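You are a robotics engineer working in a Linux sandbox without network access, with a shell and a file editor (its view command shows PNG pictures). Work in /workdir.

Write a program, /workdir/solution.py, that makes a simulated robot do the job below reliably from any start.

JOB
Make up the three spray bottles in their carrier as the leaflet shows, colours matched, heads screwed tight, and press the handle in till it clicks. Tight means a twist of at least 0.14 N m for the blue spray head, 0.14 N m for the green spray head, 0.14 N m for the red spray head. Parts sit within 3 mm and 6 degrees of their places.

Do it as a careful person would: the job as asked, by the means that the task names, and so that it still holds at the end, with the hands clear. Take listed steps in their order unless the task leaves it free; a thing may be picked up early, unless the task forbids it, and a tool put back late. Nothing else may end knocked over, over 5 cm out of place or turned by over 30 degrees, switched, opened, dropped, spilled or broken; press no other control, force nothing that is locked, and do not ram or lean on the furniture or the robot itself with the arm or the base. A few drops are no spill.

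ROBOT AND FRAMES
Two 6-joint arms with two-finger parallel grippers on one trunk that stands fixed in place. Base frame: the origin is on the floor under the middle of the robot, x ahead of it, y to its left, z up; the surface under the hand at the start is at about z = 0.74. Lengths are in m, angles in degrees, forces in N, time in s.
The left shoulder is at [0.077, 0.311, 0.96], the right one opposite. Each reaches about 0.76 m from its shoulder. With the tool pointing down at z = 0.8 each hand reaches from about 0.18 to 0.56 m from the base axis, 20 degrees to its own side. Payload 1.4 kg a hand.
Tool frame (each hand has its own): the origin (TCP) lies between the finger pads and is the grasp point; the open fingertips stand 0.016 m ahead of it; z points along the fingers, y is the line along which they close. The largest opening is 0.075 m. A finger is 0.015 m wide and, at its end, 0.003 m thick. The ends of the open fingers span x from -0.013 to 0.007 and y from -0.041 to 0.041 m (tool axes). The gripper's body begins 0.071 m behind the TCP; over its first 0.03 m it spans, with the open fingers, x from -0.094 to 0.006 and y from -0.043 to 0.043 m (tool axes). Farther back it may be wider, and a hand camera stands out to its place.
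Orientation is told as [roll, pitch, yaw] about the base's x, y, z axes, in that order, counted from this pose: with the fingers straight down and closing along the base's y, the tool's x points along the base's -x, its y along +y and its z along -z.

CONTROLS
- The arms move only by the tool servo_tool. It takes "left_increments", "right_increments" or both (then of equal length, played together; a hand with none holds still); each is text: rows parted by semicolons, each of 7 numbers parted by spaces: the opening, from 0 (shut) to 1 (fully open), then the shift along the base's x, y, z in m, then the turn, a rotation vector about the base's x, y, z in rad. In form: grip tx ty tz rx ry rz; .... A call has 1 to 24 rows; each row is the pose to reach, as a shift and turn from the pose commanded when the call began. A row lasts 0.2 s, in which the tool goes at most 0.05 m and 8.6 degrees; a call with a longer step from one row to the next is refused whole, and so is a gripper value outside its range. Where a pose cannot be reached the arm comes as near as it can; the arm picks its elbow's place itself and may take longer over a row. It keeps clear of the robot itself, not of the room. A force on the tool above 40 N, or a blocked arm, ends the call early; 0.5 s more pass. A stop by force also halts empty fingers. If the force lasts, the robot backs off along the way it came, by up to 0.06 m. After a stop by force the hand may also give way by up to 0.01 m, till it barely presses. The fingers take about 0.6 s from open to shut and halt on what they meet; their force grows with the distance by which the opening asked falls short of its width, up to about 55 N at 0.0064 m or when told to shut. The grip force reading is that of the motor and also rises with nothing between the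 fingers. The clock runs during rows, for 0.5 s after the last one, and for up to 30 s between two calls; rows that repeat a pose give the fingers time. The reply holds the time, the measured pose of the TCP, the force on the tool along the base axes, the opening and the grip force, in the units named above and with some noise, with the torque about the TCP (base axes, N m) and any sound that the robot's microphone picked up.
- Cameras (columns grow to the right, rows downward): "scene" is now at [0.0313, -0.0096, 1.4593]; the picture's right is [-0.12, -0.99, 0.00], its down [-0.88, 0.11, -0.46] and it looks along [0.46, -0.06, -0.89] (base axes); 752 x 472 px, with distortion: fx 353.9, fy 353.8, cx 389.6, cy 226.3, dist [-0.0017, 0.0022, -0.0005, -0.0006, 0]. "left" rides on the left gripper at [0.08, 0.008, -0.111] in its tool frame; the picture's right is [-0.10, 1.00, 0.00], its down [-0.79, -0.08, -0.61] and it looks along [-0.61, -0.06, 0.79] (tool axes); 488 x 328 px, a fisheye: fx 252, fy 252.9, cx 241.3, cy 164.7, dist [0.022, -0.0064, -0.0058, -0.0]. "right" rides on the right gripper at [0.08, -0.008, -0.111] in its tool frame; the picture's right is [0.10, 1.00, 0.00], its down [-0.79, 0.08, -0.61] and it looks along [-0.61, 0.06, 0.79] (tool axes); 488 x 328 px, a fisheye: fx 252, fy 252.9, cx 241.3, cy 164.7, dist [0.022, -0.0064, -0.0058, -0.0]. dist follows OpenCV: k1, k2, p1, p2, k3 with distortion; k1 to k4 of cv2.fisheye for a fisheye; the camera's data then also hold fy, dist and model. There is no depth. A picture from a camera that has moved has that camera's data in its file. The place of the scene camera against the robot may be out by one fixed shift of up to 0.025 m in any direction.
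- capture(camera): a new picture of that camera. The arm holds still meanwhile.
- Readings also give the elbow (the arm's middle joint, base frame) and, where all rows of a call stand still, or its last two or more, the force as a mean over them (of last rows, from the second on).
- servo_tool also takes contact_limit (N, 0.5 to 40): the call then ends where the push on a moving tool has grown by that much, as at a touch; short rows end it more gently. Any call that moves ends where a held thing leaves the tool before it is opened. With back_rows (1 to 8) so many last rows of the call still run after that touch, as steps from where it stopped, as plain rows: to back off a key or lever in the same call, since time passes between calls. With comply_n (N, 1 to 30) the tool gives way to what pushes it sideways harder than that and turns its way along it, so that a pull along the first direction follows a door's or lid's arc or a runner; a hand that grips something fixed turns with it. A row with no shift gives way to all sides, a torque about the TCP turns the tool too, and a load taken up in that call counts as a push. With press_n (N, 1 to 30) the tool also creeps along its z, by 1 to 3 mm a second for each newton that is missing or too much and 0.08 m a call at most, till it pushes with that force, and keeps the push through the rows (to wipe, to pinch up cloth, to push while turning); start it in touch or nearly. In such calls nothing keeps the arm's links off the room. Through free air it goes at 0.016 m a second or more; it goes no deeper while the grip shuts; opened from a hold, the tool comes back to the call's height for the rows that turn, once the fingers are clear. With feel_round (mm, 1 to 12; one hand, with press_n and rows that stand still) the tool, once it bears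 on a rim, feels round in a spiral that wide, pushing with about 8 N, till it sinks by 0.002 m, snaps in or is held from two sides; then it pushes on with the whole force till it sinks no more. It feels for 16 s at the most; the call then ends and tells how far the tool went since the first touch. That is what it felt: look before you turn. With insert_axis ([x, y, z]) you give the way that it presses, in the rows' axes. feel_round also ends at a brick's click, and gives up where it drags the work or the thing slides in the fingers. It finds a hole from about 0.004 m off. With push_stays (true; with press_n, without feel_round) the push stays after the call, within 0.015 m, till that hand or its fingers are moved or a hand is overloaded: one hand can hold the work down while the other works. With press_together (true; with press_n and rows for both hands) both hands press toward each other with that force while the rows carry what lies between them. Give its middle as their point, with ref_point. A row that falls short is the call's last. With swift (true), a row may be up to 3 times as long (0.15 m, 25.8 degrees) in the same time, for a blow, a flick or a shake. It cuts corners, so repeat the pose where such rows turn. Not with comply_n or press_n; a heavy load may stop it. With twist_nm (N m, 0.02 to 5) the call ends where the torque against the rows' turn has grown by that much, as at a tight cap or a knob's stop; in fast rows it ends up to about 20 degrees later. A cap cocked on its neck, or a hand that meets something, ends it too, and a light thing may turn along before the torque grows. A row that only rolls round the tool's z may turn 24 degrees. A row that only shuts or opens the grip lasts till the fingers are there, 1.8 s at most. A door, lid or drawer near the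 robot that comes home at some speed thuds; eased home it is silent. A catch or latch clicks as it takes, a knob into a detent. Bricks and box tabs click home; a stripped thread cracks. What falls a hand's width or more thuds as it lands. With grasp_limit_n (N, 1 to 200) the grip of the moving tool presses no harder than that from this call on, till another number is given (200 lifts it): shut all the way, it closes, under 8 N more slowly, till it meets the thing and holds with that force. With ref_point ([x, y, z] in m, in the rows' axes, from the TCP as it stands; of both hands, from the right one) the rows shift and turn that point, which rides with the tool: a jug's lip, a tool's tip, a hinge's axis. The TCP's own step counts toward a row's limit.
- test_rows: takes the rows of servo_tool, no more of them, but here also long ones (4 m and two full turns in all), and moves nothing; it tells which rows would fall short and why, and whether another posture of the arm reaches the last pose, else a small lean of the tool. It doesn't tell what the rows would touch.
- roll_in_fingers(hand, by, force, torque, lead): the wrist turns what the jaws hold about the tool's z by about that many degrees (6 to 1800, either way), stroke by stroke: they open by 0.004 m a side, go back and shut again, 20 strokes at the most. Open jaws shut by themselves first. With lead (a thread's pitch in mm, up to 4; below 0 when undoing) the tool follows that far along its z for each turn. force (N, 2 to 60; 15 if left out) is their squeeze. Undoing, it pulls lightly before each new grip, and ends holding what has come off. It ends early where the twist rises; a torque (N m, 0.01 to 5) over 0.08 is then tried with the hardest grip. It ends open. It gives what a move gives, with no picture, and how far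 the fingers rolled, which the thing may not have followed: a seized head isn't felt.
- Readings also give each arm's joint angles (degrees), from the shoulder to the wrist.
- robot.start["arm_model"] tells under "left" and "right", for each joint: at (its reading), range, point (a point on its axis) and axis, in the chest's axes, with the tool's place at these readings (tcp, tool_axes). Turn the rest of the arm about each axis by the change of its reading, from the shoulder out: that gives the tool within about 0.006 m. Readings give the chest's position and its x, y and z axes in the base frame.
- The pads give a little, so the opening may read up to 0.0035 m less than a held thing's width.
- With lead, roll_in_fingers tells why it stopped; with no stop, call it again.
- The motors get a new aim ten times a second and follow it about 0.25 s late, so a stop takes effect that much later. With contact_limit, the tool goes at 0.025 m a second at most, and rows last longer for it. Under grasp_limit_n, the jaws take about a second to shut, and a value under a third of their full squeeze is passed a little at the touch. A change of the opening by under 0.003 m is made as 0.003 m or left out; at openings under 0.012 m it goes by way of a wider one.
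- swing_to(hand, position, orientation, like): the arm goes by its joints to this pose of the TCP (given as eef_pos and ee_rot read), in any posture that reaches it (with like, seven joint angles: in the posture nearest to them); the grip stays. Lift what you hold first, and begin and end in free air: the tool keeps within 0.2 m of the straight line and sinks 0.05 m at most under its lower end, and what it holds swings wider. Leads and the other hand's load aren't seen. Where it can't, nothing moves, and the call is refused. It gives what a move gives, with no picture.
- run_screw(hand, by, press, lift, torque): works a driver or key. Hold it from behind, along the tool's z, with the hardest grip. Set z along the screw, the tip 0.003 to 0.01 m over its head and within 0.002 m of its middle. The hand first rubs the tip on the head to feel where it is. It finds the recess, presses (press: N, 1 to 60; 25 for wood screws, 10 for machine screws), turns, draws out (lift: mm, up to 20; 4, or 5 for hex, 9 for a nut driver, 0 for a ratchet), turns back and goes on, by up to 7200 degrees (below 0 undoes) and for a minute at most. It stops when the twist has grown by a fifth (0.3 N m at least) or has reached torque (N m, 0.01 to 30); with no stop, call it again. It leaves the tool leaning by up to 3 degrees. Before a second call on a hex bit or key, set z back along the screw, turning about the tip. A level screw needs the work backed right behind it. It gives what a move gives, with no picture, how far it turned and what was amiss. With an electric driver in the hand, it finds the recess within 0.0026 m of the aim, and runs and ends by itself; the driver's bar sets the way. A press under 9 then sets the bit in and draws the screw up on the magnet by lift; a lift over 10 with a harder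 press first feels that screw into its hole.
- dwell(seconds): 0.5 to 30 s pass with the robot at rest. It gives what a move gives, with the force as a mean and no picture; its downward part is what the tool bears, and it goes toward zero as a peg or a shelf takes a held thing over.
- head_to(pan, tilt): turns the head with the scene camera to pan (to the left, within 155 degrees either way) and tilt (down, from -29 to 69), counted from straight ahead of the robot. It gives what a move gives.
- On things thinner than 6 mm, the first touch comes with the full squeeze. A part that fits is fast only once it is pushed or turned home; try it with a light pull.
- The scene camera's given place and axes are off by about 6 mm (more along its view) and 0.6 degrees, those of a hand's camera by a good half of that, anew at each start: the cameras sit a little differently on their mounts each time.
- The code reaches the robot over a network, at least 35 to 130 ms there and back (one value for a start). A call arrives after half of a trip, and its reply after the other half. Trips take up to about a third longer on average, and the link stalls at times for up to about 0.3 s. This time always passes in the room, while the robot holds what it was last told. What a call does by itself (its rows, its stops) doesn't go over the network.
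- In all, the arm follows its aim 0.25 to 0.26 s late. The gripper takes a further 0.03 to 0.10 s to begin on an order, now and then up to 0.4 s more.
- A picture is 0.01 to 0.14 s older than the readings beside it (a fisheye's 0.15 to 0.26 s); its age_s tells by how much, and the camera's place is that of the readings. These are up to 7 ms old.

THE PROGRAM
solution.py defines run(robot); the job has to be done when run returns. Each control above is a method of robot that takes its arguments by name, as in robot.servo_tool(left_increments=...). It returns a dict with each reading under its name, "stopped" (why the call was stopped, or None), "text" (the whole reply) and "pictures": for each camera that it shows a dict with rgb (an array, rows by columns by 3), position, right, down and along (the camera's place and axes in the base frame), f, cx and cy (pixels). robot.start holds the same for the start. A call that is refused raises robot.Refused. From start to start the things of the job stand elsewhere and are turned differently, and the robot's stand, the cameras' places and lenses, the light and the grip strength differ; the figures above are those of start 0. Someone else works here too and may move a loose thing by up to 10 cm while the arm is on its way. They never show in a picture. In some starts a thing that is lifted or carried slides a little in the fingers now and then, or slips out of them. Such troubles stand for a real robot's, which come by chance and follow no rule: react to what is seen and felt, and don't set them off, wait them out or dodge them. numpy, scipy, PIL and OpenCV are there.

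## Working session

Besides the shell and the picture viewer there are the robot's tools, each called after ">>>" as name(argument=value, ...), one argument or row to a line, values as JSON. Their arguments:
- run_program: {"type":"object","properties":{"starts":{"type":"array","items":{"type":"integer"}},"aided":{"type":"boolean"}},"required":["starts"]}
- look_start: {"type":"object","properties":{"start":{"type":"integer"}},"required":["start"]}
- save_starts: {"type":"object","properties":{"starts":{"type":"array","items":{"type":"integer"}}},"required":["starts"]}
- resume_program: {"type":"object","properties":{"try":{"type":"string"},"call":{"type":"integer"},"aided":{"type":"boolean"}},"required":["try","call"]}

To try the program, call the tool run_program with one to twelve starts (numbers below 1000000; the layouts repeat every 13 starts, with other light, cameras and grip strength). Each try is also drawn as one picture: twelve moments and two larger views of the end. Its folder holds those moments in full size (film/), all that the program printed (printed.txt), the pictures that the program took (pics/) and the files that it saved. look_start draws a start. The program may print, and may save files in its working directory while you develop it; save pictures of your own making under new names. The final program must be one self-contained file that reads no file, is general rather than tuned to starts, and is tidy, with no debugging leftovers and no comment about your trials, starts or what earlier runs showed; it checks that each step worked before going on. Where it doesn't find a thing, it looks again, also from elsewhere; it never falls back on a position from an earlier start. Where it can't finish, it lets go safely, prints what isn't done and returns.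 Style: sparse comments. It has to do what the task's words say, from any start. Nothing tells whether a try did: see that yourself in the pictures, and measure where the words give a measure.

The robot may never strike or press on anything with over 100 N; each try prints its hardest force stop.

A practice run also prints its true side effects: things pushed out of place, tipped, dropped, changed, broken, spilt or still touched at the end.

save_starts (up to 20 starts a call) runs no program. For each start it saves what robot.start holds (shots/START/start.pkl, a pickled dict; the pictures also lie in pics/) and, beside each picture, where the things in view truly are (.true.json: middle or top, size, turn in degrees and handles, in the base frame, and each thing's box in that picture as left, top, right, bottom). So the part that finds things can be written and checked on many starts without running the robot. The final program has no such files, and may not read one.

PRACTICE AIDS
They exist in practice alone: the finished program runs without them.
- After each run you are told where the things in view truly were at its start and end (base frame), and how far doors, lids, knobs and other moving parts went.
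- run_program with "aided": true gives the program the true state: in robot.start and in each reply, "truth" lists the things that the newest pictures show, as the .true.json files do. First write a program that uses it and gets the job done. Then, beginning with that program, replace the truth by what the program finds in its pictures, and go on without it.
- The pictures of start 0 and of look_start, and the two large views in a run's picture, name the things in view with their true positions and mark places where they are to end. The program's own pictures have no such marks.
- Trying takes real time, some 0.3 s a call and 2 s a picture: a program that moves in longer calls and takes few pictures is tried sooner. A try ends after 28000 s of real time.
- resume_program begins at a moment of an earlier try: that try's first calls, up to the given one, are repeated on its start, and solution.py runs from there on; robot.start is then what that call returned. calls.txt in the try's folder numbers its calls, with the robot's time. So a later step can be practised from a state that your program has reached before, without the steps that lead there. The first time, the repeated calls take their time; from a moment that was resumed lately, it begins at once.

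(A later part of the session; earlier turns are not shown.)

>>> run_program(
  starts=[48,45,42,51,52,53,54,55,56,57,58,59],
  aided=true,
)

```text
start 48: the program ran to its end; ended at 2790 s after 1271 calls; force stops 0; side effects: spray head green is still touched; picture: runs/046_start48/film.png
truly, at the start (base frame, m): bottle carrier middle [0.546, -0.034, 0.769], turned -45.0 degrees; blue spray bottle middle [0.38, 0.344, 0.815], turned -130.0 degrees; blue neck ring middle [0.269, 0.133, 0.754], turned -173.0 degrees; dip tube middle [0.405, 0.263, 0.822], turned -45.0 degrees; green spray bottle middle [0.293, 0.235, 0.815], turned -149.0 degrees; green neck ring middle [0.391, 0.018, 0.754], turned 12.0 degrees; dip tube middle [0.447, 0.22, 0.822], turned -45.0 degrees; red spray bottle middle [0.374, 0.125, 0.815], turned 87.0 degrees; red neck ring middle [0.43, 0.079, 0.754], turned 52.0 degrees; dip tube middle [0.489, 0.178, 0.822], turned -45.0 degrees; blue spray head middle [0.788, -0.276, 0.768], turned 51.0 degrees; green spray head middle [0.573, -0.239, 0.763], turned 117.0 degrees; red spray head middle [0.69, -0.25, 0.791], turned 45.0 degrees; carrying handle middle [0.776, -0.115, 0.864], turned -45.0 degrees; storage label middle [0.313, 0.419, 0.815], turned -45.0 degrees; label feeder middle [0.331, 0.437, 0.777], turned -45.0 degrees
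truly, at the end (base frame, m): bottle carrier middle [0.375, 0.059, 0.769], turned -116.0 degrees; blue spray bottle middle [0.427, 0.034, 0.82], turned 104.0 degrees; blue neck ring middle [0.428, 0.034, 0.864], turned -6.0 degrees; dip tube middle [0.31, 0.162, 0.767], turned 121.0 degrees; green spray bottle middle [0.341, 0.18, 0.774], turned 118.0 degrees; green neck ring middle [0.252, 0.092, 0.754], turned 149.0 degrees; red spray bottle middle [0.326, 0.026, 0.82], turned -175.0 degrees; red neck ring middle [0.326, 0.027, 0.864], turned -141.0 degrees; blue spray head middle [0.437, 0.029, 0.905], turned 153.0 degrees; green spray head middle [0.359, 0.209, 0.973], turned 166.0 degrees; red spray head middle [0.317, 0.02, 0.905], turned 35.0 degrees; carrying handle middle [0.776, -0.115, 0.864], turned -45.0 degrees; tube stand middle [0.446, 0.221, 0.771], turned -45.0 degrees; storage label middle [0.313, 0.419, 0.815], turned -45.0 degrees; label feeder middle [0.331, 0.437, 0.777], turned -45.0 degrees; spray bottle leaflet middle [0.718, 0.181, 0.882], turned -45.0 degrees
truly, parts that move: brown carton right top flap turns from 90 (shut) to 0 (open) degrees: -0 at the start, -0 to -0 on the way, -0 at the end; brown carton right wall turns from 90 (shut) to 0 (open) degrees: 2 at the start, 2 to 2 on the way, 2 at the end; brown carton back top flap turns from 90 (shut) to 0 (open) degrees: 0 at the start, 0 to 0 on the way, 0 at the end
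Trying again: the green bottle has moved.
Trying again: the green bottle has moved.
Trying again: the green bottle has moved.
Trying again: the green bottle has moved.
Trying again: the green bottle has moved.
Trying again: the green bottle has moved.
Left for later: the blue head is out of reach.
Trying again: the green bottle is not seen where it should be.
Trying again: the green bottle is not seen where it should be.
Trying again: the green bottle is not seen where it should be.
Trying again: the green bottle is not seen where it should be.
Trying again: the green bottle is not seen where it should be.
Trying again: the green bottle is not seen where it should be.
Trying again: the green bottle is not seen where it should be.
Left for later: the green bottle is not seen where it should be.
Trying again: the blue head has moved.
Trying again: the blue head has moved.
Trying again: the green bottle is not seen where it should be.
Trying again: the green bottle is not seen where it should be.
Trying again: the green bottle is not seen where it should be.
Trying again: the green bottle is not seen where it should be.
Trying again: the green bottle is not seen where it should be.
Trying again: the green bottle is not seen where it should be.
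Trying again: the green bottle is not seen where it should be.
Left for later: the green bottle is not seen where it should be.
Trying again: the green bottle is not seen where it should be.
Trying again: the green bottle is not seen where it should be.
Trying again: the green bottle is not seen where it should be.
Trying again: the green bottle is not seen where it should be.
Trying again: the green bottle is not seen where it should be.
Trying again: the green bottle is not seen where it should be.
Trying again: the green bottle is not seen where it should be.
Left for later: the green bottle is not seen where it should be.
Trying again: there is no place to set the green head down.
Trying again: there is no place to set the green head down.
Stopped: there is no place to set the green head down.
Not done: the green head is not in its place; the handle is not in its place.
1271 calls, t 2790, real 5967, cpu 341

start 45: the program ran to its end; ended at 2181 s after 961 calls; force stops 0; side effects: none; picture: runs/046_start45/film.png
truly, at the start (base frame, m): bottle carrier middle [0.404, -0.124, 0.769], turned 154.0 degrees; blue spray bottle middle [0.443, 0.102, 0.815], turned -30.0 degrees; blue neck ring middle [0.341, 0.208, 0.754], turned 91.0 degrees; dip tube middle [0.574, 0.177, 0.822], turned -92.0 degrees; green spray bottle middle [0.448, 0.338, 0.766], turned -3.0 degrees; green neck ring middle [0.371, 0.053, 0.754], turned -92.0 degrees; dip tube middle [0.572, 0.117, 0.822], turned -92.0 degrees; red spray bottle middle [0.585, -0.099, 0.815], turned 11.0 degrees; red neck ring middle [0.347, 0.118, 0.754], turned -103.0 degrees; dip tube middle [0.571, 0.057, 0.822], turned -92.0 degrees; blue spray head middle [0.411, -0.493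, 0.768], turned -17.0 degrees; green spray head middle [0.48, -0.482, 0.763], turned -102.0 degrees; red spray head middle [0.392, -0.347, 0.773], turned 150.0 degrees; carrying handle middle [0.554, -0.352, 0.864], turned -92.0 degrees; brown carton right bottom flap middle [0.334, 0.57, 0.744], turned to -0.0 degrees (shut 90.0, open 0.0); brown carton back bottom flap middle [0.33, 0.605, 0.751], turned to 0.0 degrees (shut 90.0, open 0.0)
truly, at the end (base frame, m): bottle carrier middle [0.405, -0.124, 0.769], turned 154.0 degrees; blue spray bottle middle [0.38, -0.175, 0.82], turned -134.0 degrees; blue neck ring middle [0.38, -0.175, 0.864], turned -4.0 degrees; green spray bottle middle [0.462, -0.12, 0.82], turned -175.0 degrees; green neck ring middle [0.463, -0.12, 0.864], turned -162.0 degrees; red spray bottle middle [0.372, -0.075, 0.82], turned -75.0 degrees; red neck ring middle [0.372, -0.076, 0.864], turned 40.0 degrees; blue spray head middle [0.375, -0.185, 0.905], turned 65.0 degrees; green spray head middle [0.473, -0.119, 0.905], turned -175.0 degrees; red spray head middle [0.366, -0.066, 0.905], turned -56.0 degrees; carrying handle middle [0.405, -0.124, 0.87], turned -26.0 degrees; brown carton right bottom flap middle [0.334, 0.57, 0.744], turned to -0.0 degrees (shut 90.0, open 0.0); brown carton back bottom flap middle [0.33, 0.605, 0.751], turned to 0.0 degrees (shut 90.0, open 0.0); drying rack middle [0.409, -0.383, 0.759], turned -92.0 degrees; brown carton right wall middle [0.419, 0.57, 0.744], turned to 2.0 degrees (shut 90.0, open 0.0); brown carton back wall middle [0.419, 0.605, 0.751], turned to 178.0 degrees (shut 90.0, open 0.0)
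truly, parts that move: brown carton right bottom flap turns from 90 (shut) to 0 (open) degrees: -0 at the start, -0 to -0 on the way, -0 at the end; brown carton back bottom flap turns from 90 (shut) to 0 (open) degrees: 0 at the start, 0 to 0 on the way, 0 at the end; brown carton right wall turns from 90 (shut) to 0 (open) degrees: 2 at the start, 2 to 2 on the way, 2 at the end; brown carton back wall turns from 90 (shut) to 0 (open) degrees: 178 at the start, 178 to 178 on the way, 178 at the end
Trying again: the green head is not where it was.
Trying again: the green head is not where it was.
Trying again: the green head is not where it was.
Trying again: the green head is not where it was.
Trying again: the green head is not where it was.
Done.
961 calls, t 2181, real 4824, cpu 287

start 42: the program ran to its end; ended at 1969 s after 916 calls; force stops 0; side effects: none; picture: runs/046_start42/film.png
truly, at the start (base frame, m): bottle carrier middle [0.439, 0.004, 0.769], turned 98.0 degrees; blue spray bottle middle [0.407, 0.243, 0.815], turned 0.0 degrees; blue neck ring middle [0.322, 0.314, 0.754], turned -90.0 degrees; dip tube middle [0.522, 0.3, 0.822], turned -90.0 degrees; green spray bottle middle [0.381, 0.467, 0.765], turned -3.0 degrees; green neck ring middle [0.595, 0.276, 0.754], turned -166.0 degrees; dip tube middle [0.522, 0.24, 0.822], turned -90.0 degrees; red spray bottle middle [0.431, 0.47, 0.765], turned 177.0 degrees; red neck ring middle [0.322, 0.242, 0.754], turned -90.0 degrees; dip tube middle [0.522, 0.18, 0.822], turned -90.0 degrees; blue spray head middle [0.4, -0.417, 0.759], turned -118.0 degrees; green spray head middle [0.401, -0.217, 0.768], turned -47.0 degrees; red spray head middle [0.529,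 -0.346, 0.763], turned 95.0 degrees; carrying handle middle [0.517, -0.23, 0.864], turned -90.0 degrees; drying rack middle [0.372, -0.265, 0.759], turned -90.0 degrees; brown carton right bottom flap middle [0.334, 0.67, 0.744], turned to -0.0 degrees (shut 90.0, open 0.0)
truly, at the end (base frame, m): bottle carrier middle [0.439, 0.004, 0.769], turned 98.0 degrees; blue spray bottle middle [0.381, -0.004, 0.82], turned -95.0 degrees; blue neck ring middle [0.381, -0.004, 0.864], turned -97.0 degrees; green spray bottle middle [0.475, -0.042, 0.82], turned -102.0 degrees; green neck ring middle [0.475, -0.041, 0.864], turned -67.0 degrees; red spray bottle middle [0.462, 0.057, 0.82], turned 94.0 degrees; red neck ring middle [0.463, 0.058, 0.864], turned -93.0 degrees; blue spray head middle [0.37, -0.005, 0.905], turned 9.0 degrees; green spray head middle [0.482, -0.05, 0.905], turned 128.0 degrees; red spray head middle [0.466, 0.068, 0.905], turned -112.0 degrees; carrying handle middle [0.439, 0.004, 0.87], turned -82.0 degrees; brown carton right bottom flap middle [0.334, 0.67, 0.744], turned to -0.0 degrees (shut 90.0, open 0.0); brown carton back bottom flap middle [0.33, 0.705, 0.751], turned to 0.0 degrees (shut 90.0, open 0.0); drying rack middle [0.372, -0.265, 0.759], turned -90.0 degrees; brown carton right wall middle [0.419, 0.67, 0.744], turned to 2.0 degrees (shut 90.0, open 0.0); brown carton back wall middle [0.419, 0.705, 0.751], turned to 178.0 degrees (shut 90.0, open 0.0)
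truly, parts that move: brown carton right bottom flap turns from 90 (shut) to 0 (open) degrees: -0 at the start, -0 to -0 on the way, -0 at the end; brown carton back bottom flap turns from 90 (shut) to 0 (open) degrees: 0 at the start, 0 to 0 on the way, 0 at the end; brown carton right wall turns from 90 (shut) to 0 (open) degrees: 2 at the start, 2 to 2 on the way, 2 at the end; brown carton back wall turns from 90 (shut) to 0 (open) degrees: 178 at the start, 178 to 178 on the way, 178 at the end
Trying again: the right arm stopped on its way: stopped in row 6 (right hand): the held thing left the tool; the commanded pose is now the measured one.
Trying again: the handle could not be lifted: stopped in row 5 (right hand): the held thing left the tool; the commanded pose is now the measured one.
Done.
916 calls, t 1969, real 4445, cpu 174

start 51: the program ran to its end; ended at 2046 s after 931 calls; force stops 0; side effects: none; picture: runs/046_start51/film.png
truly, at the start (base frame, m): bottle carrier middle [0.512, -0.11, 0.769], turned -90.0 degrees; blue spray bottle middle [0.507, 0.143, 0.815], turned 0.0 degrees; blue neck ring middle [0.421, 0.244, 0.754], turned -99.0 degrees; dip tube middle [0.622, 0.2, 0.822], turned -90.0 degrees; green spray bottle middle [0.492, 0.246, 0.815], turned -161.0 degrees; green neck ring middle [0.369, -0.11, 0.754], turned 179.0 degrees; dip tube middle [0.622, 0.14, 0.822], turned -90.0 degrees; red spray bottle middle [0.471, 0.047, 0.815], turned 87.0 degrees; red neck ring middle [0.582, 0.295, 0.751], turned 39.0 degrees; dip tube middle [0.622, 0.08, 0.822], turned -90.0 degrees; blue spray head middle [0.395, -0.438, 0.763], turned -124.0 degrees; green spray head middle [0.384, -0.325, 0.763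], turned 93.0 degrees; red spray head middle [0.501, -0.284, 0.771], turned 58.0 degrees; carrying handle middle [0.617, -0.33, 0.864], turned -90.0 degrees; brown carton right bottom flap middle [0.434, 0.57, 0.744], turned to -0.0 degrees (shut 90.0, open 0.0); brown carton back bottom flap middle [0.43, 0.605, 0.751], turned to 0.0 degrees (shut 90.0, open 0.0)
truly, at the end (base frame, m): bottle carrier middle [0.462, -0.092, 0.769], turned -109.0 degrees; blue spray bottle middle [0.517, -0.11, 0.82], turned 93.0 degrees; blue neck ring middle [0.518, -0.11, 0.864], turned 14.0 degrees; green spray bottle middle [0.45, -0.034, 0.82], turned 86.0 degrees; green neck ring middle [0.451, -0.034, 0.864], turned 160.0 degrees; red spray bottle middle [0.418, -0.13, 0.82], turned -163.0 degrees; red neck ring middle [0.419, -0.13, 0.864], turned 31.0 degrees; blue spray head middle [0.527, -0.114, 0.905], turned 162.0 degrees; green spray head middle [0.448, -0.024, 0.905], turned -78.0 degrees; red spray head middle [0.41, -0.137, 0.905], turned 41.0 degrees; carrying handle middle [0.462, -0.092, 0.87], turned -109.0 degrees; brown carton right bottom flap middle [0.434, 0.57, 0.744], turned to -0.0 degrees (shut 90.0, open 0.0); brown carton back bottom flap middle [0.43, 0.605, 0.751], turned to 0.0 degrees (shut 90.0, open 0.0); drying rack middle [0.472, -0.365, 0.759], turned -90.0 degrees
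truly, parts that move: brown carton right bottom flap turns from 90 (shut) to 0 (open) degrees: -0 at the start, -0 to -0 on the way, -0 at the end; brown carton back bottom flap turns from 90 (shut) to 0 (open) degrees: 0 at the start, 0 to 0 on the way, 0 at the end; brown carton right wall turns from 90 (shut) to 0 (open) degrees: 2 at the start, 2 to 2 on the way, 2 at the end
Trying again: the blue bottle is not where it was.
Done.
931 calls, t 2046, real 4657, cpu 177

start 52: the program ran to its end; ended at 1934 s after 888 calls; force stops 0; side effects: none; picture: runs/046_start52/film.png
truly, at the start (base frame, m): bottle carrier middle [0.358, -0.072, 0.769], turned -1.0 degrees; blue spray bottle middle [0.436, 0.234, 0.815], turned 29.0 degrees; blue neck ring middle [0.386, 0.336, 0.752], turned -22.0 degrees; dip tube middle [0.522, 0.25, 0.823], turned -90.0 degrees; green spray bottle middle [0.462, 0.326, 0.815], turned 34.0 degrees; green neck ring middle [0.623, 0.241, 0.754], turned 153.0 degrees; dip tube middle [0.522, 0.19, 0.822], turned -90.0 degrees; red spray bottle middle [0.437, 0.11, 0.815], turned -91.0 degrees; red neck ring middle [0.322, 0.192, 0.754], turned -90.0 degrees; dip tube middle [0.522, 0.13, 0.822], turned -90.0 degrees; blue spray head middle [0.333, -0.5, 0.754], turned 170.0 degrees; green spray head middle [0.517, 0.005, 0.763], turned 120.0 degrees; red spray head middle [0.434, -0.448, 0.763], turned -98.0 degrees; carrying handle middle [0.517, -0.28, 0.864], turned -90.0 degrees; drying rack middle [0.372, -0.315, 0.759], turned -90.0 degrees; beige work board middle [0.522, -0.06, 0.744], turned -90.0 degrees
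truly, at the end (base frame, m): bottle carrier middle [0.358, -0.072, 0.769], turned -1.0 degrees; blue spray bottle middle [0.359, -0.014, 0.82], turned -114.0 degrees; blue neck ring middle [0.359, -0.014, 0.864], turned 122.0 degrees; green spray bottle middle [0.307, -0.099, 0.82], turned -99.0 degrees; green neck ring middle [0.307, -0.099, 0.864], turned -66.0 degrees; red spray bottle middle [0.408, -0.101, 0.82], turned 30.0 degrees; red neck ring middle [0.409, -0.102, 0.864], turned 26.0 degrees; blue spray head middle [0.359, -0.003, 0.905], turned -91.0 degrees; green spray head middle [0.297, -0.104, 0.905], turned 29.0 degrees; red spray head middle [0.417, -0.107, 0.905], turned 149.0 degrees; carrying handle middle [0.358, -0.072, 0.87], turned -1.0 degrees; brown carton right bottom flap middle [0.334, 0.62, 0.744], turned to -0.0 degrees (shut 90.0, open 0.0); brown carton back bottom flap middle [0.33, 0.655, 0.751], turned to 0.0 degrees (shut 90.0, open 0.0); drying rack middle [0.372, -0.315, 0.759], turned -90.0 degrees; brown carton right wall middle [0.419, 0.62, 0.744], turned to 2.0 degrees (shut 90.0, open 0.0); brown carton back wall middle [0.419, 0.655, 0.751], turned to 178.0 degrees (shut 90.0, open 0.0)
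truly, parts that move: brown carton right bottom flap turns from 90 (shut) to 0 (open) degrees: -0 at the start, -0 to -0 on the way, -0 at the end; brown carton back bottom flap turns from 90 (shut) to 0 (open) degrees: 0 at the start, 0 to 0 on the way, 0 at the end; brown carton right wall turns from 90 (shut) to 0 (open) degrees: 2 at the start, 2 to 2 on the way, 2 at the end; brown carton back wall turns from 90 (shut) to 0 (open) degrees: 178 at the start, 178 to 178 on the way, 178 at the end
Trying again: the left arm stopped on its way: stopped in row 5 (left hand): the held thing left the tool; the commanded pose is now the measured one.
Trying again: the red head does not sit right.
Done.
888 calls, t 1934, real 4520, cpu 195

start 53: the program ran to its end; ended at 1781 s after 830 calls; force stops 0; side effects: none; picture: runs/046_start53/film.png
truly, at the start (base frame, m): bottle carrier middle [0.413, -0.015, 0.769], turned 11.0 degrees; blue spray bottle middle [0.402, 0.226, 0.815], turned -111.0 degrees; blue neck ring middle [0.349, 0.367, 0.753], turned 149.0 degrees; dip tube middle [0.581, 0.281, 0.822], turned -90.0 degrees; green spray bottle middle [0.507, 0.35, 0.815], turned -136.0 degrees; green neck ring middle [0.329, 0.179, 0.754], turned -89.0 degrees; dip tube middle [0.581, 0.221, 0.822], turned -90.0 degrees; red spray bottle middle [0.466, 0.142, 0.815], turned 0.0 degrees; red neck ring middle [0.383, 0.3, 0.754], turned -92.0 degrees; dip tube middle [0.58, 0.161, 0.822], turned -90.0 degrees; blue spray head middle [0.411, -0.404, 0.766], turned -91.0 degrees; green spray head middle [0.469, -0.178, 0.766], turned 49.0 degrees; red spray head middle [0.506, -0.368, 0.763], turned -111.0 degrees; carrying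 handle middle [0.573, -0.249, 0.864], turned -90.0 degrees; drying rack middle [0.428, -0.283, 0.759], turned -90.0 degrees; tube stand middle [0.581, 0.221, 0.771], turned -90.0 degrees
truly, at the end (base frame, m): bottle carrier middle [0.411, -0.016, 0.769], turned 11.0 degrees; blue spray bottle middle [0.4, 0.04, 0.82], turned -117.0 degrees; blue neck ring middle [0.401, 0.04, 0.864], turned 60.0 degrees; green spray bottle middle [0.367, -0.055, 0.82], turned -66.0 degrees; green neck ring middle [0.367, -0.055, 0.864], turned 142.0 degrees; red spray bottle middle [0.466, -0.034, 0.82], turned 91.0 degrees; red neck ring middle [0.466, -0.033, 0.864], turned -51.0 degrees; blue spray head middle [0.398, 0.051, 0.905], turned -79.0 degrees; green spray head middle [0.359, -0.062, 0.905], turned 41.0 degrees; red spray head middle [0.476, -0.037, 0.905], turned 161.0 degrees; carrying handle middle [0.411, -0.016, 0.87], turned -168.0 degrees; brown carton right bottom flap middle [0.384, 0.67, 0.744], turned to -0.0 degrees (shut 90.0, open 0.0); brown carton back bottom flap middle [0.38, 0.705, 0.751], turned to 0.0 degrees (shut 90.0, open 0.0); drying rack middle [0.428, -0.283, 0.759], turned -90.0 degrees; brown carton right wall middle [0.469, 0.67, 0.744], turned to 2.0 degrees (shut 90.0, open 0.0)
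truly, parts that move: brown carton right bottom flap turns from 90 (shut) to 0 (open) degrees: -0 at the start, -0 to -0 on the way, -0 at the end; brown carton back bottom flap turns from 90 (shut) to 0 (open) degrees: 0 at the start, 0 to 0 on the way, 0 at the end; brown carton right wall turns from 90 (shut) to 0 (open) degrees: 2 at the start, 2 to 2 on the way, 2 at the end
Done.
830 calls, t 1781, real 4263, cpu 133

start 54: the program ran to its end; ended at 1865 s after 864 calls; force stops 0; side effects: none; picture: runs/046_start54/film.png
truly, at the start (base frame, m): bottle carrier middle [0.394, 0.008, 0.769], turned -88.0 degrees; blue spray bottle middle [0.336, 0.415, 0.815], turned 97.0 degrees; blue neck ring middle [0.333, 0.314, 0.754], turned -27.0 degrees; dip tube middle [0.527, 0.339, 0.823], turned -90.0 degrees; green spray bottle middle [0.613, 0.348, 0.815], turned 100.0 degrees; green neck ring middle [0.346, 0.241, 0.754], turned 35.0 degrees; dip tube middle [0.528, 0.279, 0.822], turned -90.0 degrees; red spray bottle middle [0.439, 0.16, 0.815], turned -44.0 degrees; red neck ring middle [0.466, 0.428, 0.752], turned -109.0 degrees; dip tube middle [0.528, 0.219, 0.822], turned -90.0 degrees; blue spray head middle [0.416, -0.275, 0.768], turned 86.0 degrees; green spray head middle [0.37, -0.152, 0.791], turned 0.0 degrees; red spray head middle [0.353, -0.373, 0.761], turned -45.0 degrees; carrying handle middle [0.526, -0.191, 0.864], turned -90.0 degrees; drying rack middle [0.381, -0.227, 0.759], turned -90.0 degrees; brown carton right bottom flap middle [0.334, 0.72, 0.744], turned to -0.0 degrees (shut 90.0, open 0.0)
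truly, at the end (base frame, m): bottle carrier middle [0.394, 0.008, 0.769], turned -88.0 degrees; blue spray bottle middle [0.453, 0.01, 0.82], turned -6.0 degrees; blue neck ring middle [0.453, 0.011, 0.864], turned -126.0 degrees; green spray bottle middle [0.364, 0.057, 0.82], turned -50.0 degrees; green neck ring middle [0.365, 0.057, 0.864], turned -144.0 degrees; red spray bottle middle [0.367, -0.042, 0.82], turned -41.0 degrees; red neck ring middle [0.365, -0.042, 0.864], turned 136.0 degrees; blue spray head middle [0.464, 0.011, 0.905], turned -177.0 degrees; green spray head middle [0.358, 0.066, 0.905], turned -58.0 degrees; red spray head middle [0.361, -0.052, 0.905], turned 62.0 degrees; carrying handle middle [0.394, 0.008, 0.87], turned -88.0 degrees; brown carton right bottom flap middle [0.334, 0.72, 0.744], turned to -0.0 degrees (shut 90.0, open 0.0); brown carton back bottom flap middle [0.33, 0.755, 0.751], turned to 0.0 degrees (shut 90.0, open 0.0); storage label middle [0.567, 0.525, 0.815], turned -90.0 degrees; drying rack middle [0.381, -0.227, 0.759], turned -90.0 degrees; brown carton right wall middle [0.419, 0.72, 0.744], turned to 2.0 degrees (shut 90.0, open 0.0)
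truly, parts that move: brown carton right bottom flap turns from 90 (shut) to 0 (open) degrees: -0 at the start, -0 to -0 on the way, -0 at the end; brown carton back bottom flap turns from 90 (shut) to 0 (open) degrees: 0 at the start, 0 to 0 on the way, 0 at the end; brown carton right wall turns from 90 (shut) to 0 (open) degrees: 2 at the start, 2 to 2 on the way, 2 at the end; brown carton back wall turns from 90 (shut) to 0 (open) degrees: 178 at the start, 178 to 178 on the way, 178 at the end
Done.
864 calls, t 1865, real 4416, cpu 139

start 55: the program ran to its end; ended at 1963 s after 876 calls; force stops 0; side effects: none; picture: runs/046_start55/film.png
truly, at the start (base frame, m): bottle carrier middle [0.439, 0.004, 0.769], turned 98.0 degrees; blue spray bottle middle [0.407, 0.243, 0.815], turned 0.0 degrees; blue neck ring middle [0.322, 0.314, 0.754], turned -90.0 degrees; dip tube middle [0.522, 0.3, 0.822], turned -90.0 degrees; green spray bottle middle [0.381, 0.467, 0.765], turned -3.0 degrees; green neck ring middle [0.595, 0.276, 0.754], turned -166.0 degrees; dip tube middle [0.522, 0.24, 0.822], turned -90.0 degrees; red spray bottle middle [0.431, 0.47, 0.765], turned 177.0 degrees; red neck ring middle [0.322, 0.242, 0.754], turned -90.0 degrees; dip tube middle [0.522, 0.18, 0.822], turned -90.0 degrees; blue spray head middle [0.4, -0.417, 0.759], turned -118.0 degrees; green spray head middle [0.401, -0.217, 0.768], turned -47.0 degrees; red spray head middle [0.529, -0.346, 0.763], turned 95.0 degrees; carrying handle middle [0.517, -0.23, 0.864], turned -90.0 degrees; drying rack middle [0.372, -0.265, 0.759], turned -90.0 degrees; brown carton right bottom flap middle [0.334, 0.67, 0.744], turned to -0.0 degrees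 (shut 90.0, open 0.0)
truly, at the end (base frame, m): bottle carrier middle [0.439, 0.004, 0.769], turned 98.0 degrees; blue spray bottle middle [0.381, -0.003, 0.82], turned -129.0 degrees; blue neck ring middle [0.38, -0.003, 0.864], turned 149.0 degrees; green spray bottle middle [0.474, -0.041, 0.82], turned -105.0 degrees; green neck ring middle [0.473, -0.042, 0.864], turned -157.0 degrees; red spray bottle middle [0.461, 0.057, 0.82], turned 31.0 degrees; red neck ring middle [0.461, 0.057, 0.864], turned -98.0 degrees; blue spray head middle [0.37, -0.005, 0.905], turned 9.0 degrees; green spray head middle [0.481, -0.05, 0.905], turned 128.0 degrees; red spray head middle [0.466, 0.067, 0.905], turned -112.0 degrees; carrying handle middle [0.439, 0.004, 0.87], turned -82.0 degrees; brown carton right bottom flap middle [0.334, 0.67, 0.744], turned to -0.0 degrees (shut 90.0, open 0.0); brown carton back bottom flap middle [0.33, 0.705, 0.751], turned to 0.0 degrees (shut 90.0, open 0.0); drying rack middle [0.372, -0.265, 0.759], turned -90.0 degrees; brown carton right wall middle [0.419, 0.67, 0.744], turned to 2.0 degrees (shut 90.0, open 0.0); brown carton back wall middle [0.419, 0.705, 0.751], turned to 178.0 degrees (shut 90.0, open 0.0)
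truly, parts that move: brown carton right bottom flap turns from 90 (shut) to 0 (open) degrees: -0 at the start, -0 to -0 on the way, -0 at the end; brown carton right wall turns from 90 (shut) to 0 (open) degrees: 2 at the start, 2 to 2 on the way, 2 at the end; brown carton back bottom flap turns from 90 (shut) to 0 (open) degrees: 0 at the start, 0 to 0 on the way, 0 at the end; brown carton back wall turns from 90 (shut) to 0 (open) degrees: 178 at the start, 178 to 178 on the way, 178 at the end
Done.
876 calls, t 1963, real 4528, cpu 176

start 56: the program ran to its end; ended at 2062 s after 912 calls; force stops 0; side effects: none; picture: runs/046_start56/film.png
truly, at the start (base frame, m): bottle carrier middle [0.558, -0.026, 0.769], turned -46.0 degrees; blue spray bottle middle [0.377, 0.151, 0.815], turned 44.0 degrees; blue neck ring middle [0.22, 0.16, 0.754], turned 14.0 degrees; dip tube middle [0.42, 0.272, 0.822], turned -46.0 degrees; green spray bottle middle [0.314, 0.277, 0.815], turned -28.0 degrees; green neck ring middle [0.405, 0.017, 0.754], turned -44.0 degrees; dip tube middle [0.462, 0.229, 0.822], turned -46.0 degrees; red spray bottle middle [0.469, 0.105, 0.815], turned -161.0 degrees; red neck ring middle [0.31, 0.034, 0.754], turned -80.0 degrees; dip tube middle [0.504, 0.186, 0.822], turned -46.0 degrees; blue spray head middle [0.702, -0.064, 0.763], turned -136.0 degrees; green spray head middle [0.597, -0.194, 0.763], turned -129.0 degrees; red spray head middle [0.665, -0.301, 0.763], turned -83.0 degrees; carrying handle middle [0.787, -0.11, 0.864], turned -46.0 degrees; storage label middle [0.313, 0.419, 0.815], turned -45.0 degrees; label feeder middle [0.331, 0.437, 0.777], turned -45.0 degrees
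truly, at the end (base frame, m): bottle carrier middle [0.433, 0.038, 0.769], turned -54.0 degrees; blue spray bottle middle [0.481, 0.072, 0.82], turned 110.0 degrees; blue neck ring middle [0.482, 0.073, 0.864], turned 20.0 degrees; green spray bottle middle [0.381, 0.062, 0.82], turned -28.0 degrees; green neck ring middle [0.381, 0.062, 0.864], turned 82.0 degrees; red spray bottle middle [0.438, -0.019, 0.82], turned -143.0 degrees; red neck ring middle [0.438, -0.02, 0.864], turned -104.0 degrees; blue spray head middle [0.489, 0.079, 0.905], turned -144.0 degrees; green spray head middle [0.371, 0.066, 0.905], turned -24.0 degrees; red spray head middle [0.439, -0.03, 0.905], turned 96.0 degrees; carrying handle middle [0.433, 0.038, 0.87], turned -54.0 degrees; storage label middle [0.313, 0.419, 0.815], turned -45.0 degrees; washing soda box middle [0.249, 0.553, 0.758], turned 48.0 degrees; label feeder middle [0.331, 0.437, 0.777], turned -45.0 degrees; liner box middle [0.189, 0.613, 0.76], turned 43.0 degrees; brown carton back top flap middle [0.108, 0.539, 0.751], turned to 0.0 degrees (shut 90.0, open 0.0)
truly, parts that move: brown carton right top flap turns from 90 (shut) to 0 (open) degrees: -0 at the start, -0 to -0 on the way, -0 at the end; brown carton back top flap turns from 90 (shut) to 0 (open) degrees: 0 at the start, 0 to 0 on the way, 0 at the end
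Done.
912 calls, t 2062, real 4875, cpu 152

start 57: the program ran to its end; ended at 1874 s after 828 calls; force stops 0; side effects: none; picture: runs/046_start57/film.png
truly, at the start (base frame, m): bottle carrier middle [0.423, -0.111, 0.769], turned -90.0 degrees; blue spray bottle middle [0.621, 0.206, 0.815], turned 19.0 degrees; blue neck ring middle [0.288, 0.262, 0.754], turned -115.0 degrees; dip tube middle [0.535, 0.198, 0.822], turned -90.0 degrees; green spray bottle middle [0.313, 0.115, 0.815], turned -155.0 degrees; green neck ring middle [0.301, 0.044, 0.754], turned -169.0 degrees; dip tube middle [0.534, 0.138, 0.822], turned -90.0 degrees; red spray bottle middle [0.439, 0.098, 0.815], turned -21.0 degrees; red neck ring middle [0.281, -0.047, 0.754], turned -164.0 degrees; dip tube middle [0.534, 0.078, 0.822], turned -90.0 degrees; blue spray head middle [0.481, -0.451, 0.763], turned 28.0 degrees; green spray head middle [0.429, -0.278, 0.768], turned 64.0 degrees; red spray head middle [0.354, -0.381, 0.771], turned -132.0 degrees; carrying handle middle [0.526, -0.332, 0.864], turned -90.0 degrees; brown carton right bottom flap middle [0.334, 0.57, 0.744], turned to -0.0 degrees (shut 90.0, open 0.0); brown carton back bottom flap middle [0.33, 0.605, 0.751], turned to 0.0 degrees (shut 90.0, open 0.0)
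truly, at the end (base frame, m): bottle carrier middle [0.423, -0.111, 0.769], turned -90.0 degrees; blue spray bottle middle [0.48, -0.112, 0.82], turned -94.0 degrees; blue neck ring middle [0.48, -0.111, 0.864], turned 46.0 degrees; green spray bottle middle [0.394, -0.061, 0.82], turned 84.0 degrees; green neck ring middle [0.394, -0.061, 0.864], turned -69.0 degrees; red spray bottle middle [0.393, -0.16, 0.82], turned -96.0 degrees; red neck ring middle [0.394, -0.16, 0.864], turned 49.0 degrees; blue spray head middle [0.491, -0.112, 0.905], turned -180.0 degrees; green spray head middle [0.389, -0.052, 0.905], turned -60.0 degrees; red spray head middle [0.388, -0.17, 0.905], turned 60.0 degrees; carrying handle middle [0.423, -0.111, 0.87], turned -89.0 degrees; brown carton right bottom flap middle [0.334, 0.57, 0.744], turned to -0.0 degrees (shut 90.0, open 0.0); brown carton back bottom flap middle [0.33, 0.605, 0.751], turned to 0.0 degrees (shut 90.0, open 0.0); drying rack middle [0.381, -0.366, 0.759], turned -90.0 degrees; brown carton right wall middle [0.419, 0.57, 0.744], turned to 2.0 degrees (shut 90.0, open 0.0); brown carton back wall middle [0.419, 0.605, 0.751], turned to 178.0 degrees (shut 90.0, open 0.0)
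truly, parts that move: brown carton right bottom flap turns from 90 (shut) to 0 (open) degrees: -0 at the start, -0 to -0 on the way, -0 at the end; brown carton back bottom flap turns from 90 (shut) to 0 (open) degrees: 0 at the start, 0 to 0 on the way, 0 at the end; brown carton right wall turns from 90 (shut) to 0 (open) degrees: 2 at the start, 2 to 2 on the way, 2 at the end; brown carton back wall turns from 90 (shut) to 0 (open) degrees: 178 at the start, 178 to 178 on the way, 178 at the end
Done.
828 calls, t 1874, real 4256, cpu 199

start 58: the program ran to its end; ended at 1760 s after 817 calls; force stops 0; side effects: none; picture: runs/046_start58/film.png
truly, at the start (base frame, m): bottle carrier middle [0.404, -0.124, 0.769], turned 154.0 degrees; blue spray bottle middle [0.443, 0.102, 0.815], turned -30.0 degrees; blue neck ring middle [0.341, 0.208, 0.754], turned 91.0 degrees; dip tube middle [0.574, 0.177, 0.822], turned -92.0 degrees; green spray bottle middle [0.448, 0.338, 0.766], turned -3.0 degrees; green neck ring middle [0.371, 0.053, 0.754], turned -92.0 degrees; dip tube middle [0.572, 0.117, 0.822], turned -92.0 degrees; red spray bottle middle [0.585, -0.099, 0.815], turned 11.0 degrees; red neck ring middle [0.347, 0.118, 0.754], turned -103.0 degrees; dip tube middle [0.571, 0.057, 0.822], turned -92.0 degrees; blue spray head middle [0.411, -0.493, 0.768], turned -17.0 degrees; green spray head middle [0.48, -0.482, 0.763], turned -102.0 degrees; red spray head middle [0.392, -0.347, 0.773], turned 150.0 degrees; carrying handle middle [0.554, -0.352, 0.864], turned -92.0 degrees; drying rack middle [0.409, -0.383, 0.759], turned -92.0 degrees; tube stand middle [0.572, 0.118, 0.771], turned -92.0 degrees
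truly, at the end (base frame, m): bottle carrier middle [0.404, -0.124, 0.769], turned 154.0 degrees; blue spray bottle middle [0.379, -0.176, 0.82], turned -141.0 degrees; blue neck ring middle [0.379, -0.175, 0.864], turned -108.0 degrees; green spray bottle middle [0.462, -0.119, 0.82], turned 59.0 degrees; green neck ring middle [0.463, -0.12, 0.864], turned 53.0 degrees; red spray bottle middle [0.371, -0.075, 0.82], turned -72.0 degrees; red neck ring middle [0.371, -0.075, 0.864], turned -147.0 degrees; blue spray head middle [0.375, -0.185, 0.905], turned 65.0 degrees; green spray head middle [0.473, -0.118, 0.905], turned -175.0 degrees; red spray head middle [0.365, -0.066, 0.905], turned -55.0 degrees; carrying handle middle [0.404, -0.124, 0.87], turned -26.0 degrees; brown carton right bottom flap middle [0.334, 0.57, 0.744], turned to -0.0 degrees (shut 90.0, open 0.0); brown carton back bottom flap middle [0.33, 0.605, 0.751], turned to 0.0 degrees (shut 90.0, open 0.0); drying rack middle [0.409, -0.383, 0.759], turned -92.0 degrees; brown carton right wall middle [0.419, 0.57, 0.744], turned to 2.0 degrees (shut 90.0, open 0.0); brown carton back wall middle [0.419, 0.605, 0.751], turned to 178.0 degrees (shut 90.0, open 0.0)
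truly, parts that move: brown carton right bottom flap turns from 90 (shut) to 0 (open) degrees: -0 at the start, -0 to -0 on the way, -0 at the end; brown carton back bottom flap turns from 90 (shut) to 0 (open) degrees: 0 at the start, 0 to 0 on the way, 0 at the end; brown carton right wall turns from 90 (shut) to 0 (open) degrees: 2 at the start, 2 to 2 on the way, 2 at the end; brown carton back wall turns from 90 (shut) to 0 (open) degrees: 178 at the start, 178 to 178 on the way, 178 at the end
Done.
817 calls, t 1760, real 4044, cpu 153

start 59: the program ran to its end; ended at 1766 s after 847 calls; force stops 0; side effects: none; picture: runs/046_start59/film.png
truly, at the start (base frame, m): bottle carrier middle [0.468, -0.198, 0.769], turned 94.0 degrees; blue spray bottle middle [0.377, -0.021, 0.815], turned 164.0 degrees; blue neck ring middle [0.495, 0.151, 0.754], turned 142.0 degrees; dip tube middle [0.525, 0.085, 0.822], turned -90.0 degrees; green spray bottle middle [0.361, 0.259, 0.766], turned -177.0 degrees; green neck ring middle [0.307, -0.234, 0.754], turned -114.0 degrees; dip tube middle [0.525, 0.025, 0.822], turned -90.0 degrees; red spray bottle middle [0.285, 0.153, 0.815], turned -75.0 degrees; red neck ring middle [0.273, 0.03, 0.754], turned -50.0 degrees; dip tube middle [0.525, -0.035, 0.822], turned -90.0 degrees; blue spray head middle [0.307, -0.391, 0.763], turned -145.0 degrees; green spray head middle [0.389, -0.386, 0.774], turned 83.0 degrees; red spray head middle [0.392, -0.516, 0.772], turned 90.0 degrees; carrying handle middle [0.522, -0.444, 0.864], turned -90.0 degrees; brown carton right bottom flap middle [0.334, 0.47, 0.744], turned to -0.0 degrees (shut 90.0, open 0.0); brown carton back bottom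 flap middle [0.33, 0.505, 0.751], turned to 0.0 degrees (shut 90.0, open 0.0)
truly, at the end (base frame, m): bottle carrier middle [0.468, -0.198, 0.769], turned 94.0 degrees; blue spray bottle middle [0.411, -0.201, 0.82], turned 76.0 degrees; blue neck ring middle [0.411, -0.201, 0.864], turned -104.0 degrees; green spray bottle middle [0.5, -0.247, 0.82], turned -150.0 degrees; green neck ring middle [0.5, -0.246, 0.864], turned 99.0 degrees; red spray bottle middle [0.495, -0.146, 0.82], turned 137.0 degrees; red neck ring middle [0.495, -0.146, 0.864], turned -151.0 degrees; blue spray head middle [0.4, -0.202, 0.905], turned 4.0 degrees; green spray head middle [0.506, -0.256, 0.905], turned 125.0 degrees; red spray head middle [0.499, -0.136, 0.905], turned -116.0 degrees; carrying handle middle [0.468, -0.198, 0.87], turned -86.0 degrees; brown carton back bottom flap middle [0.33, 0.505, 0.751], turned to 0.0 degrees (shut 90.0, open 0.0); brown carton right bottom flap middle [0.334, 0.47, 0.744], turned to -0.0 degrees (shut 90.0, open 0.0); drying rack middle [0.377, -0.48, 0.759], turned -90.0 degrees; brown carton back wall middle [0.419, 0.505, 0.751], turned to 178.0 degrees (shut 90.0, open 0.0); brown carton front bottom flap middle [0.33, 0.655, 0.742], turned to 0.0 degrees (shut 90.0, open 0.0)
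truly, parts that move: brown carton right bottom flap turns from 90 (shut) to 0 (open) degrees: -0 at the start, -0 to -0 on the way, -0 at the end; brown carton back bottom flap turns from 90 (shut) to 0 (open) degrees: 0 at the start, 0 to 0 on the way, 0 at the end; brown carton right wall turns from 90 (shut) to 0 (open) degrees: 2 at the start, 2 to 2 on the way, 2 at the end; brown carton back wall turns from 90 (shut) to 0 (open) degrees: 178 at the start, 178 to 178 on the way, 178 at the end; brown carton front bottom flap turns from 90 (shut) to 0 (open) degrees: 0 at the start, 0 to 0 on the way, 0 at the end
Done.
847 calls, t 1766, real 4162, cpu 128
```

```bash
cd /workdir; cp -r dev/src dev/src_046; grep -n "=====\|PRINT\|!!" runs/046_start48/log.txt | cut -c1-170 | head -120
```

```text
6:  65  121.1  ===== advance red bottle carrier
33:  78  173.2  ===== advance red bottle carrier
51:  95  202.2  ===== advance blue bottle carrier
77: 110  243.9  ===== advance blue bottle carrier
100: 128  274.2  ===== advance green bottle carrier
122: 144  316.8  ===== advance green bottle carrier
137: 158  340.8  ===== advance red ring red bottle
158: 173  380.0  ===== advance red ring red bottle
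177: 187  404.5  ===== advance blue ring blue bottle
196: 204  444.0  ===== advance blue ring blue bottle
215: 218  470.2  ===== advance green ring green bottle
235: 237  514.2  ===== advance green ring green bottle
258: 255  544.0  ===== advance dip tube 1 red bottle
279: 273  585.8  ===== advance dip tube 1 red bottle
298: 291  618.1  ===== advance dip tube 2 blue bottle
317: 309  661.2  ===== advance dip tube 2 blue bottle
343: 337  706.5  ===== advance dip tube 3 green bottle
361: 350  738.6  ===== advance dip tube 3 green bottle
379: 367  768.8  ===== haul L green bottle 1186 
388: 375  791.1     !! servo_tool {'heard': 'thud'}
400: 382  808.0  ===== haul L green bottle 1182 
402: 385  817.3  PRINT Trying again: the green bottle has moved.
403: 385  817.3  ===== recover
406: 389  822.8  ===== haul R green bottle 1158 
408: 391  828.5  PRINT Trying again: the green bottle has moved.
409: 391  828.5  ===== recover
412: 395  834.3  ===== haul L green bottle 1185 
414: 397  840.0  PRINT Trying again: the green bottle has moved.
415: 397  840.0  ===== recover
418: 401  845.4  ===== haul L green bottle 1536 
420: 404  853.4  PRINT Trying again: the green bottle has moved.
421: 404  853.4  ===== recover
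424: 409  861.6  ===== haul L green bottle 1219 
426: 411  867.4  PRINT Trying again: the green bottle has moved.
427: 411  867.4  ===== recover
430: 415  873.2  ===== haul R green bottle 1160 
432: 417  879.2  PRINT Trying again: the green bottle has moved.
433: 417  879.2  ===== recover
436: 421  884.6  ===== haul R red bottle 1164 
456: 435  922.5  ===== advance blue head blue bottle
478: 449  963.5  ===== advance blue head blue bottle
494: 455  979.5  PRINT Left for later: the blue head is out of reach.
496: 456  997.1  ===== advance red head red bottle
519: 470 1027.8  ===== advance red head red bottle
537: 488 1061.6  ===== screw_on red head
548: 502 1097.3  ===== screw_on red head
559: 515 1127.0  ===== screw_on red head
570: 527 1154.7  ===== screw_on red head
577: 537 1174.8   !! servo_tool {'stopped': 'stopped in row 11 (left hand): the torque grew by the amount asked; the commanded pose is now the measured one', 'stopped in 
582: 540 1179.3  ===== screw_on red head
588: 548 1191.0   !! servo_tool {'stopped': 'stopped in row 3 (left hand): the torque grew by the amount asked; the commanded pose is now the measured one', 'stopped in r
597: 555 1203.3  ===== point_outward red head
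612: 570 1239.0  ===== advance green head green bottle
636: 584 1270.3  ===== advance green head green bottle
649: 597 1300.1  ===== advance green head green bottle
654: 603 1315.8  PRINT Trying again: the green bottle is not seen where it should be.
655: 603 1315.8  ===== recover
658: 608 1324.3  ===== advance green head green bottle
663: 614 1338.6  PRINT Trying again: the green bottle is not seen where it should be.
664: 614 1338.6  ===== recover
667: 620 1347.9  ===== advance green head green bottle
672: 626 1362.1  PRINT Trying again: the green bottle is not seen where it should be.
673: 626 1362.1  ===== recover
682: 633 1377.7      !! servo_tool {'stopped': "stopped in row 11 (left hand): the force on the tool changed by as much as was asked; the commanded pose now lies on the r
684: 634 1378.8      !! servo_tool {'stopped': "stopped in row 3 (left hand): the force on the tool changed by as much as was asked; the commanded pose now lies on the ro
690: 638 1386.6  ===== advance green head green bottle
710: 652 1430.7  ===== advance green head green bottle
728: 667 1463.3  ===== advance green head green bottle
733: 673 1480.3  PRINT Trying again: the green bottle is not seen where it should be.
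734: 673 1480.3  ===== recover
737: 679 1489.9  ===== advance green head green bottle
742: 685 1504.5  PRINT Trying again: the green bottle is not seen where it should be.
743: 685 1504.5  ===== recover
746: 691 1514.2  ===== advance green head green bottle
751: 697 1529.0  PRINT Trying again: the green bottle is not seen where it should be.
752: 697 1529.0  ===== recover
767: 709 1551.8  ===== advance green head green bottle
790: 720 1572.6  ===== advance green head green bottle
796: 727 1590.0  PRINT Trying again: the green bottle is not seen where it should be.
797: 727 1590.0  ===== recover
800: 733 1599.7  ===== advance green head green bottle
805: 739 1614.1  PRINT Left for later: the green bottle is not seen where it should be.
807: 739 1614.1   ===== recover
814: 749 1632.2      !! servo_tool {'stopped': "stopped in row 3 (left hand): the force on the tool changed by as much as was asked; the commanded pose now lies on the ro
819: 752 1638.8  ===== advance blue head blue bottle
840: 768 1677.9  ===== advance blue head blue bottle
860: 781 1713.2  ===== advance blue head blue bottle
885: 794 1751.5  ===== advance blue head blue bottle
893: 801 1772.1  PRINT Trying again: the blue head has moved.
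894: 801 1772.1  ===== recover
897: 806 1782.9  ===== advance blue head blue bottle
905: 813 1800.6  PRINT Trying again: the blue head has moved.
906: 813 1800.6  ===== recover
918: 822 1818.7  ===== advance blue head blue bottle
937: 839 1857.9  ===== advance blue head blue bottle
952: 852 1884.5    !! servo_tool {'stopped': "stopped in row 2 (left hand): the force on the tool changed by as much as was asked; the commanded pose now lies on the row'
960: 856 1888.4  ===== screw_on blue head
969: 867 1918.2  ===== screw_on blue head
979: 878 1945.2  ===== screw_on blue head
990: 890 1971.9  ===== screw_on blue head
1000: 901 1999.3  ===== screw_on blue head
1010: 912 2025.0  ===== screw_on blue head
1017: 922 2049.0   !! servo_tool {'stopped': 'stopped in row 16 (right hand): the torque grew by the amount asked; the commanded pose is now the measured one', 'stopped i
1022: 925 2054.8  ===== screw_on blue head
1027: 933 2071.2   !! servo_tool {'stopped': 'stopped in row 3 (left hand): the torque grew by the amount asked; the commanded pose is now the measured one', 'stopped in 
1036: 940 2082.9  ===== point_outward blue head
1053: 955 2109.4  ===== advance green head green bottle
1076: 973 2169.4  ===== advance green head green bottle
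1081: 979 2187.2  PRINT Trying again: the green bottle is not seen where it should be.
1082: 979 2187.2  ===== recover
1085: 984 2195.9  ===== advance green head green bottle
1092: 992 2212.9  PRINT Trying again: the green bottle is not seen where it should be.
1093: 992 2212.9  ===== recover
1096: 997 2221.6  ===== advance green head green bottle
1101:1003 2236.2  PRINT Trying again: the green bottle is not seen where it should be.
1102:1003 2236.2  ===== recover
1108:1010 2251.0      !! servo_tool {'stopped': "stopped in row 3 (left hand): the force on the tool changed by as much as was asked; the commanded pose now lies on the r
1114:1014 2258.8  ===== advance green head green bottle
1134:1029 2290.0  ===== advance green head green bottle
1139:1035 2305.7  PRINT Trying again: the green bottle is not seen where it should be.
```

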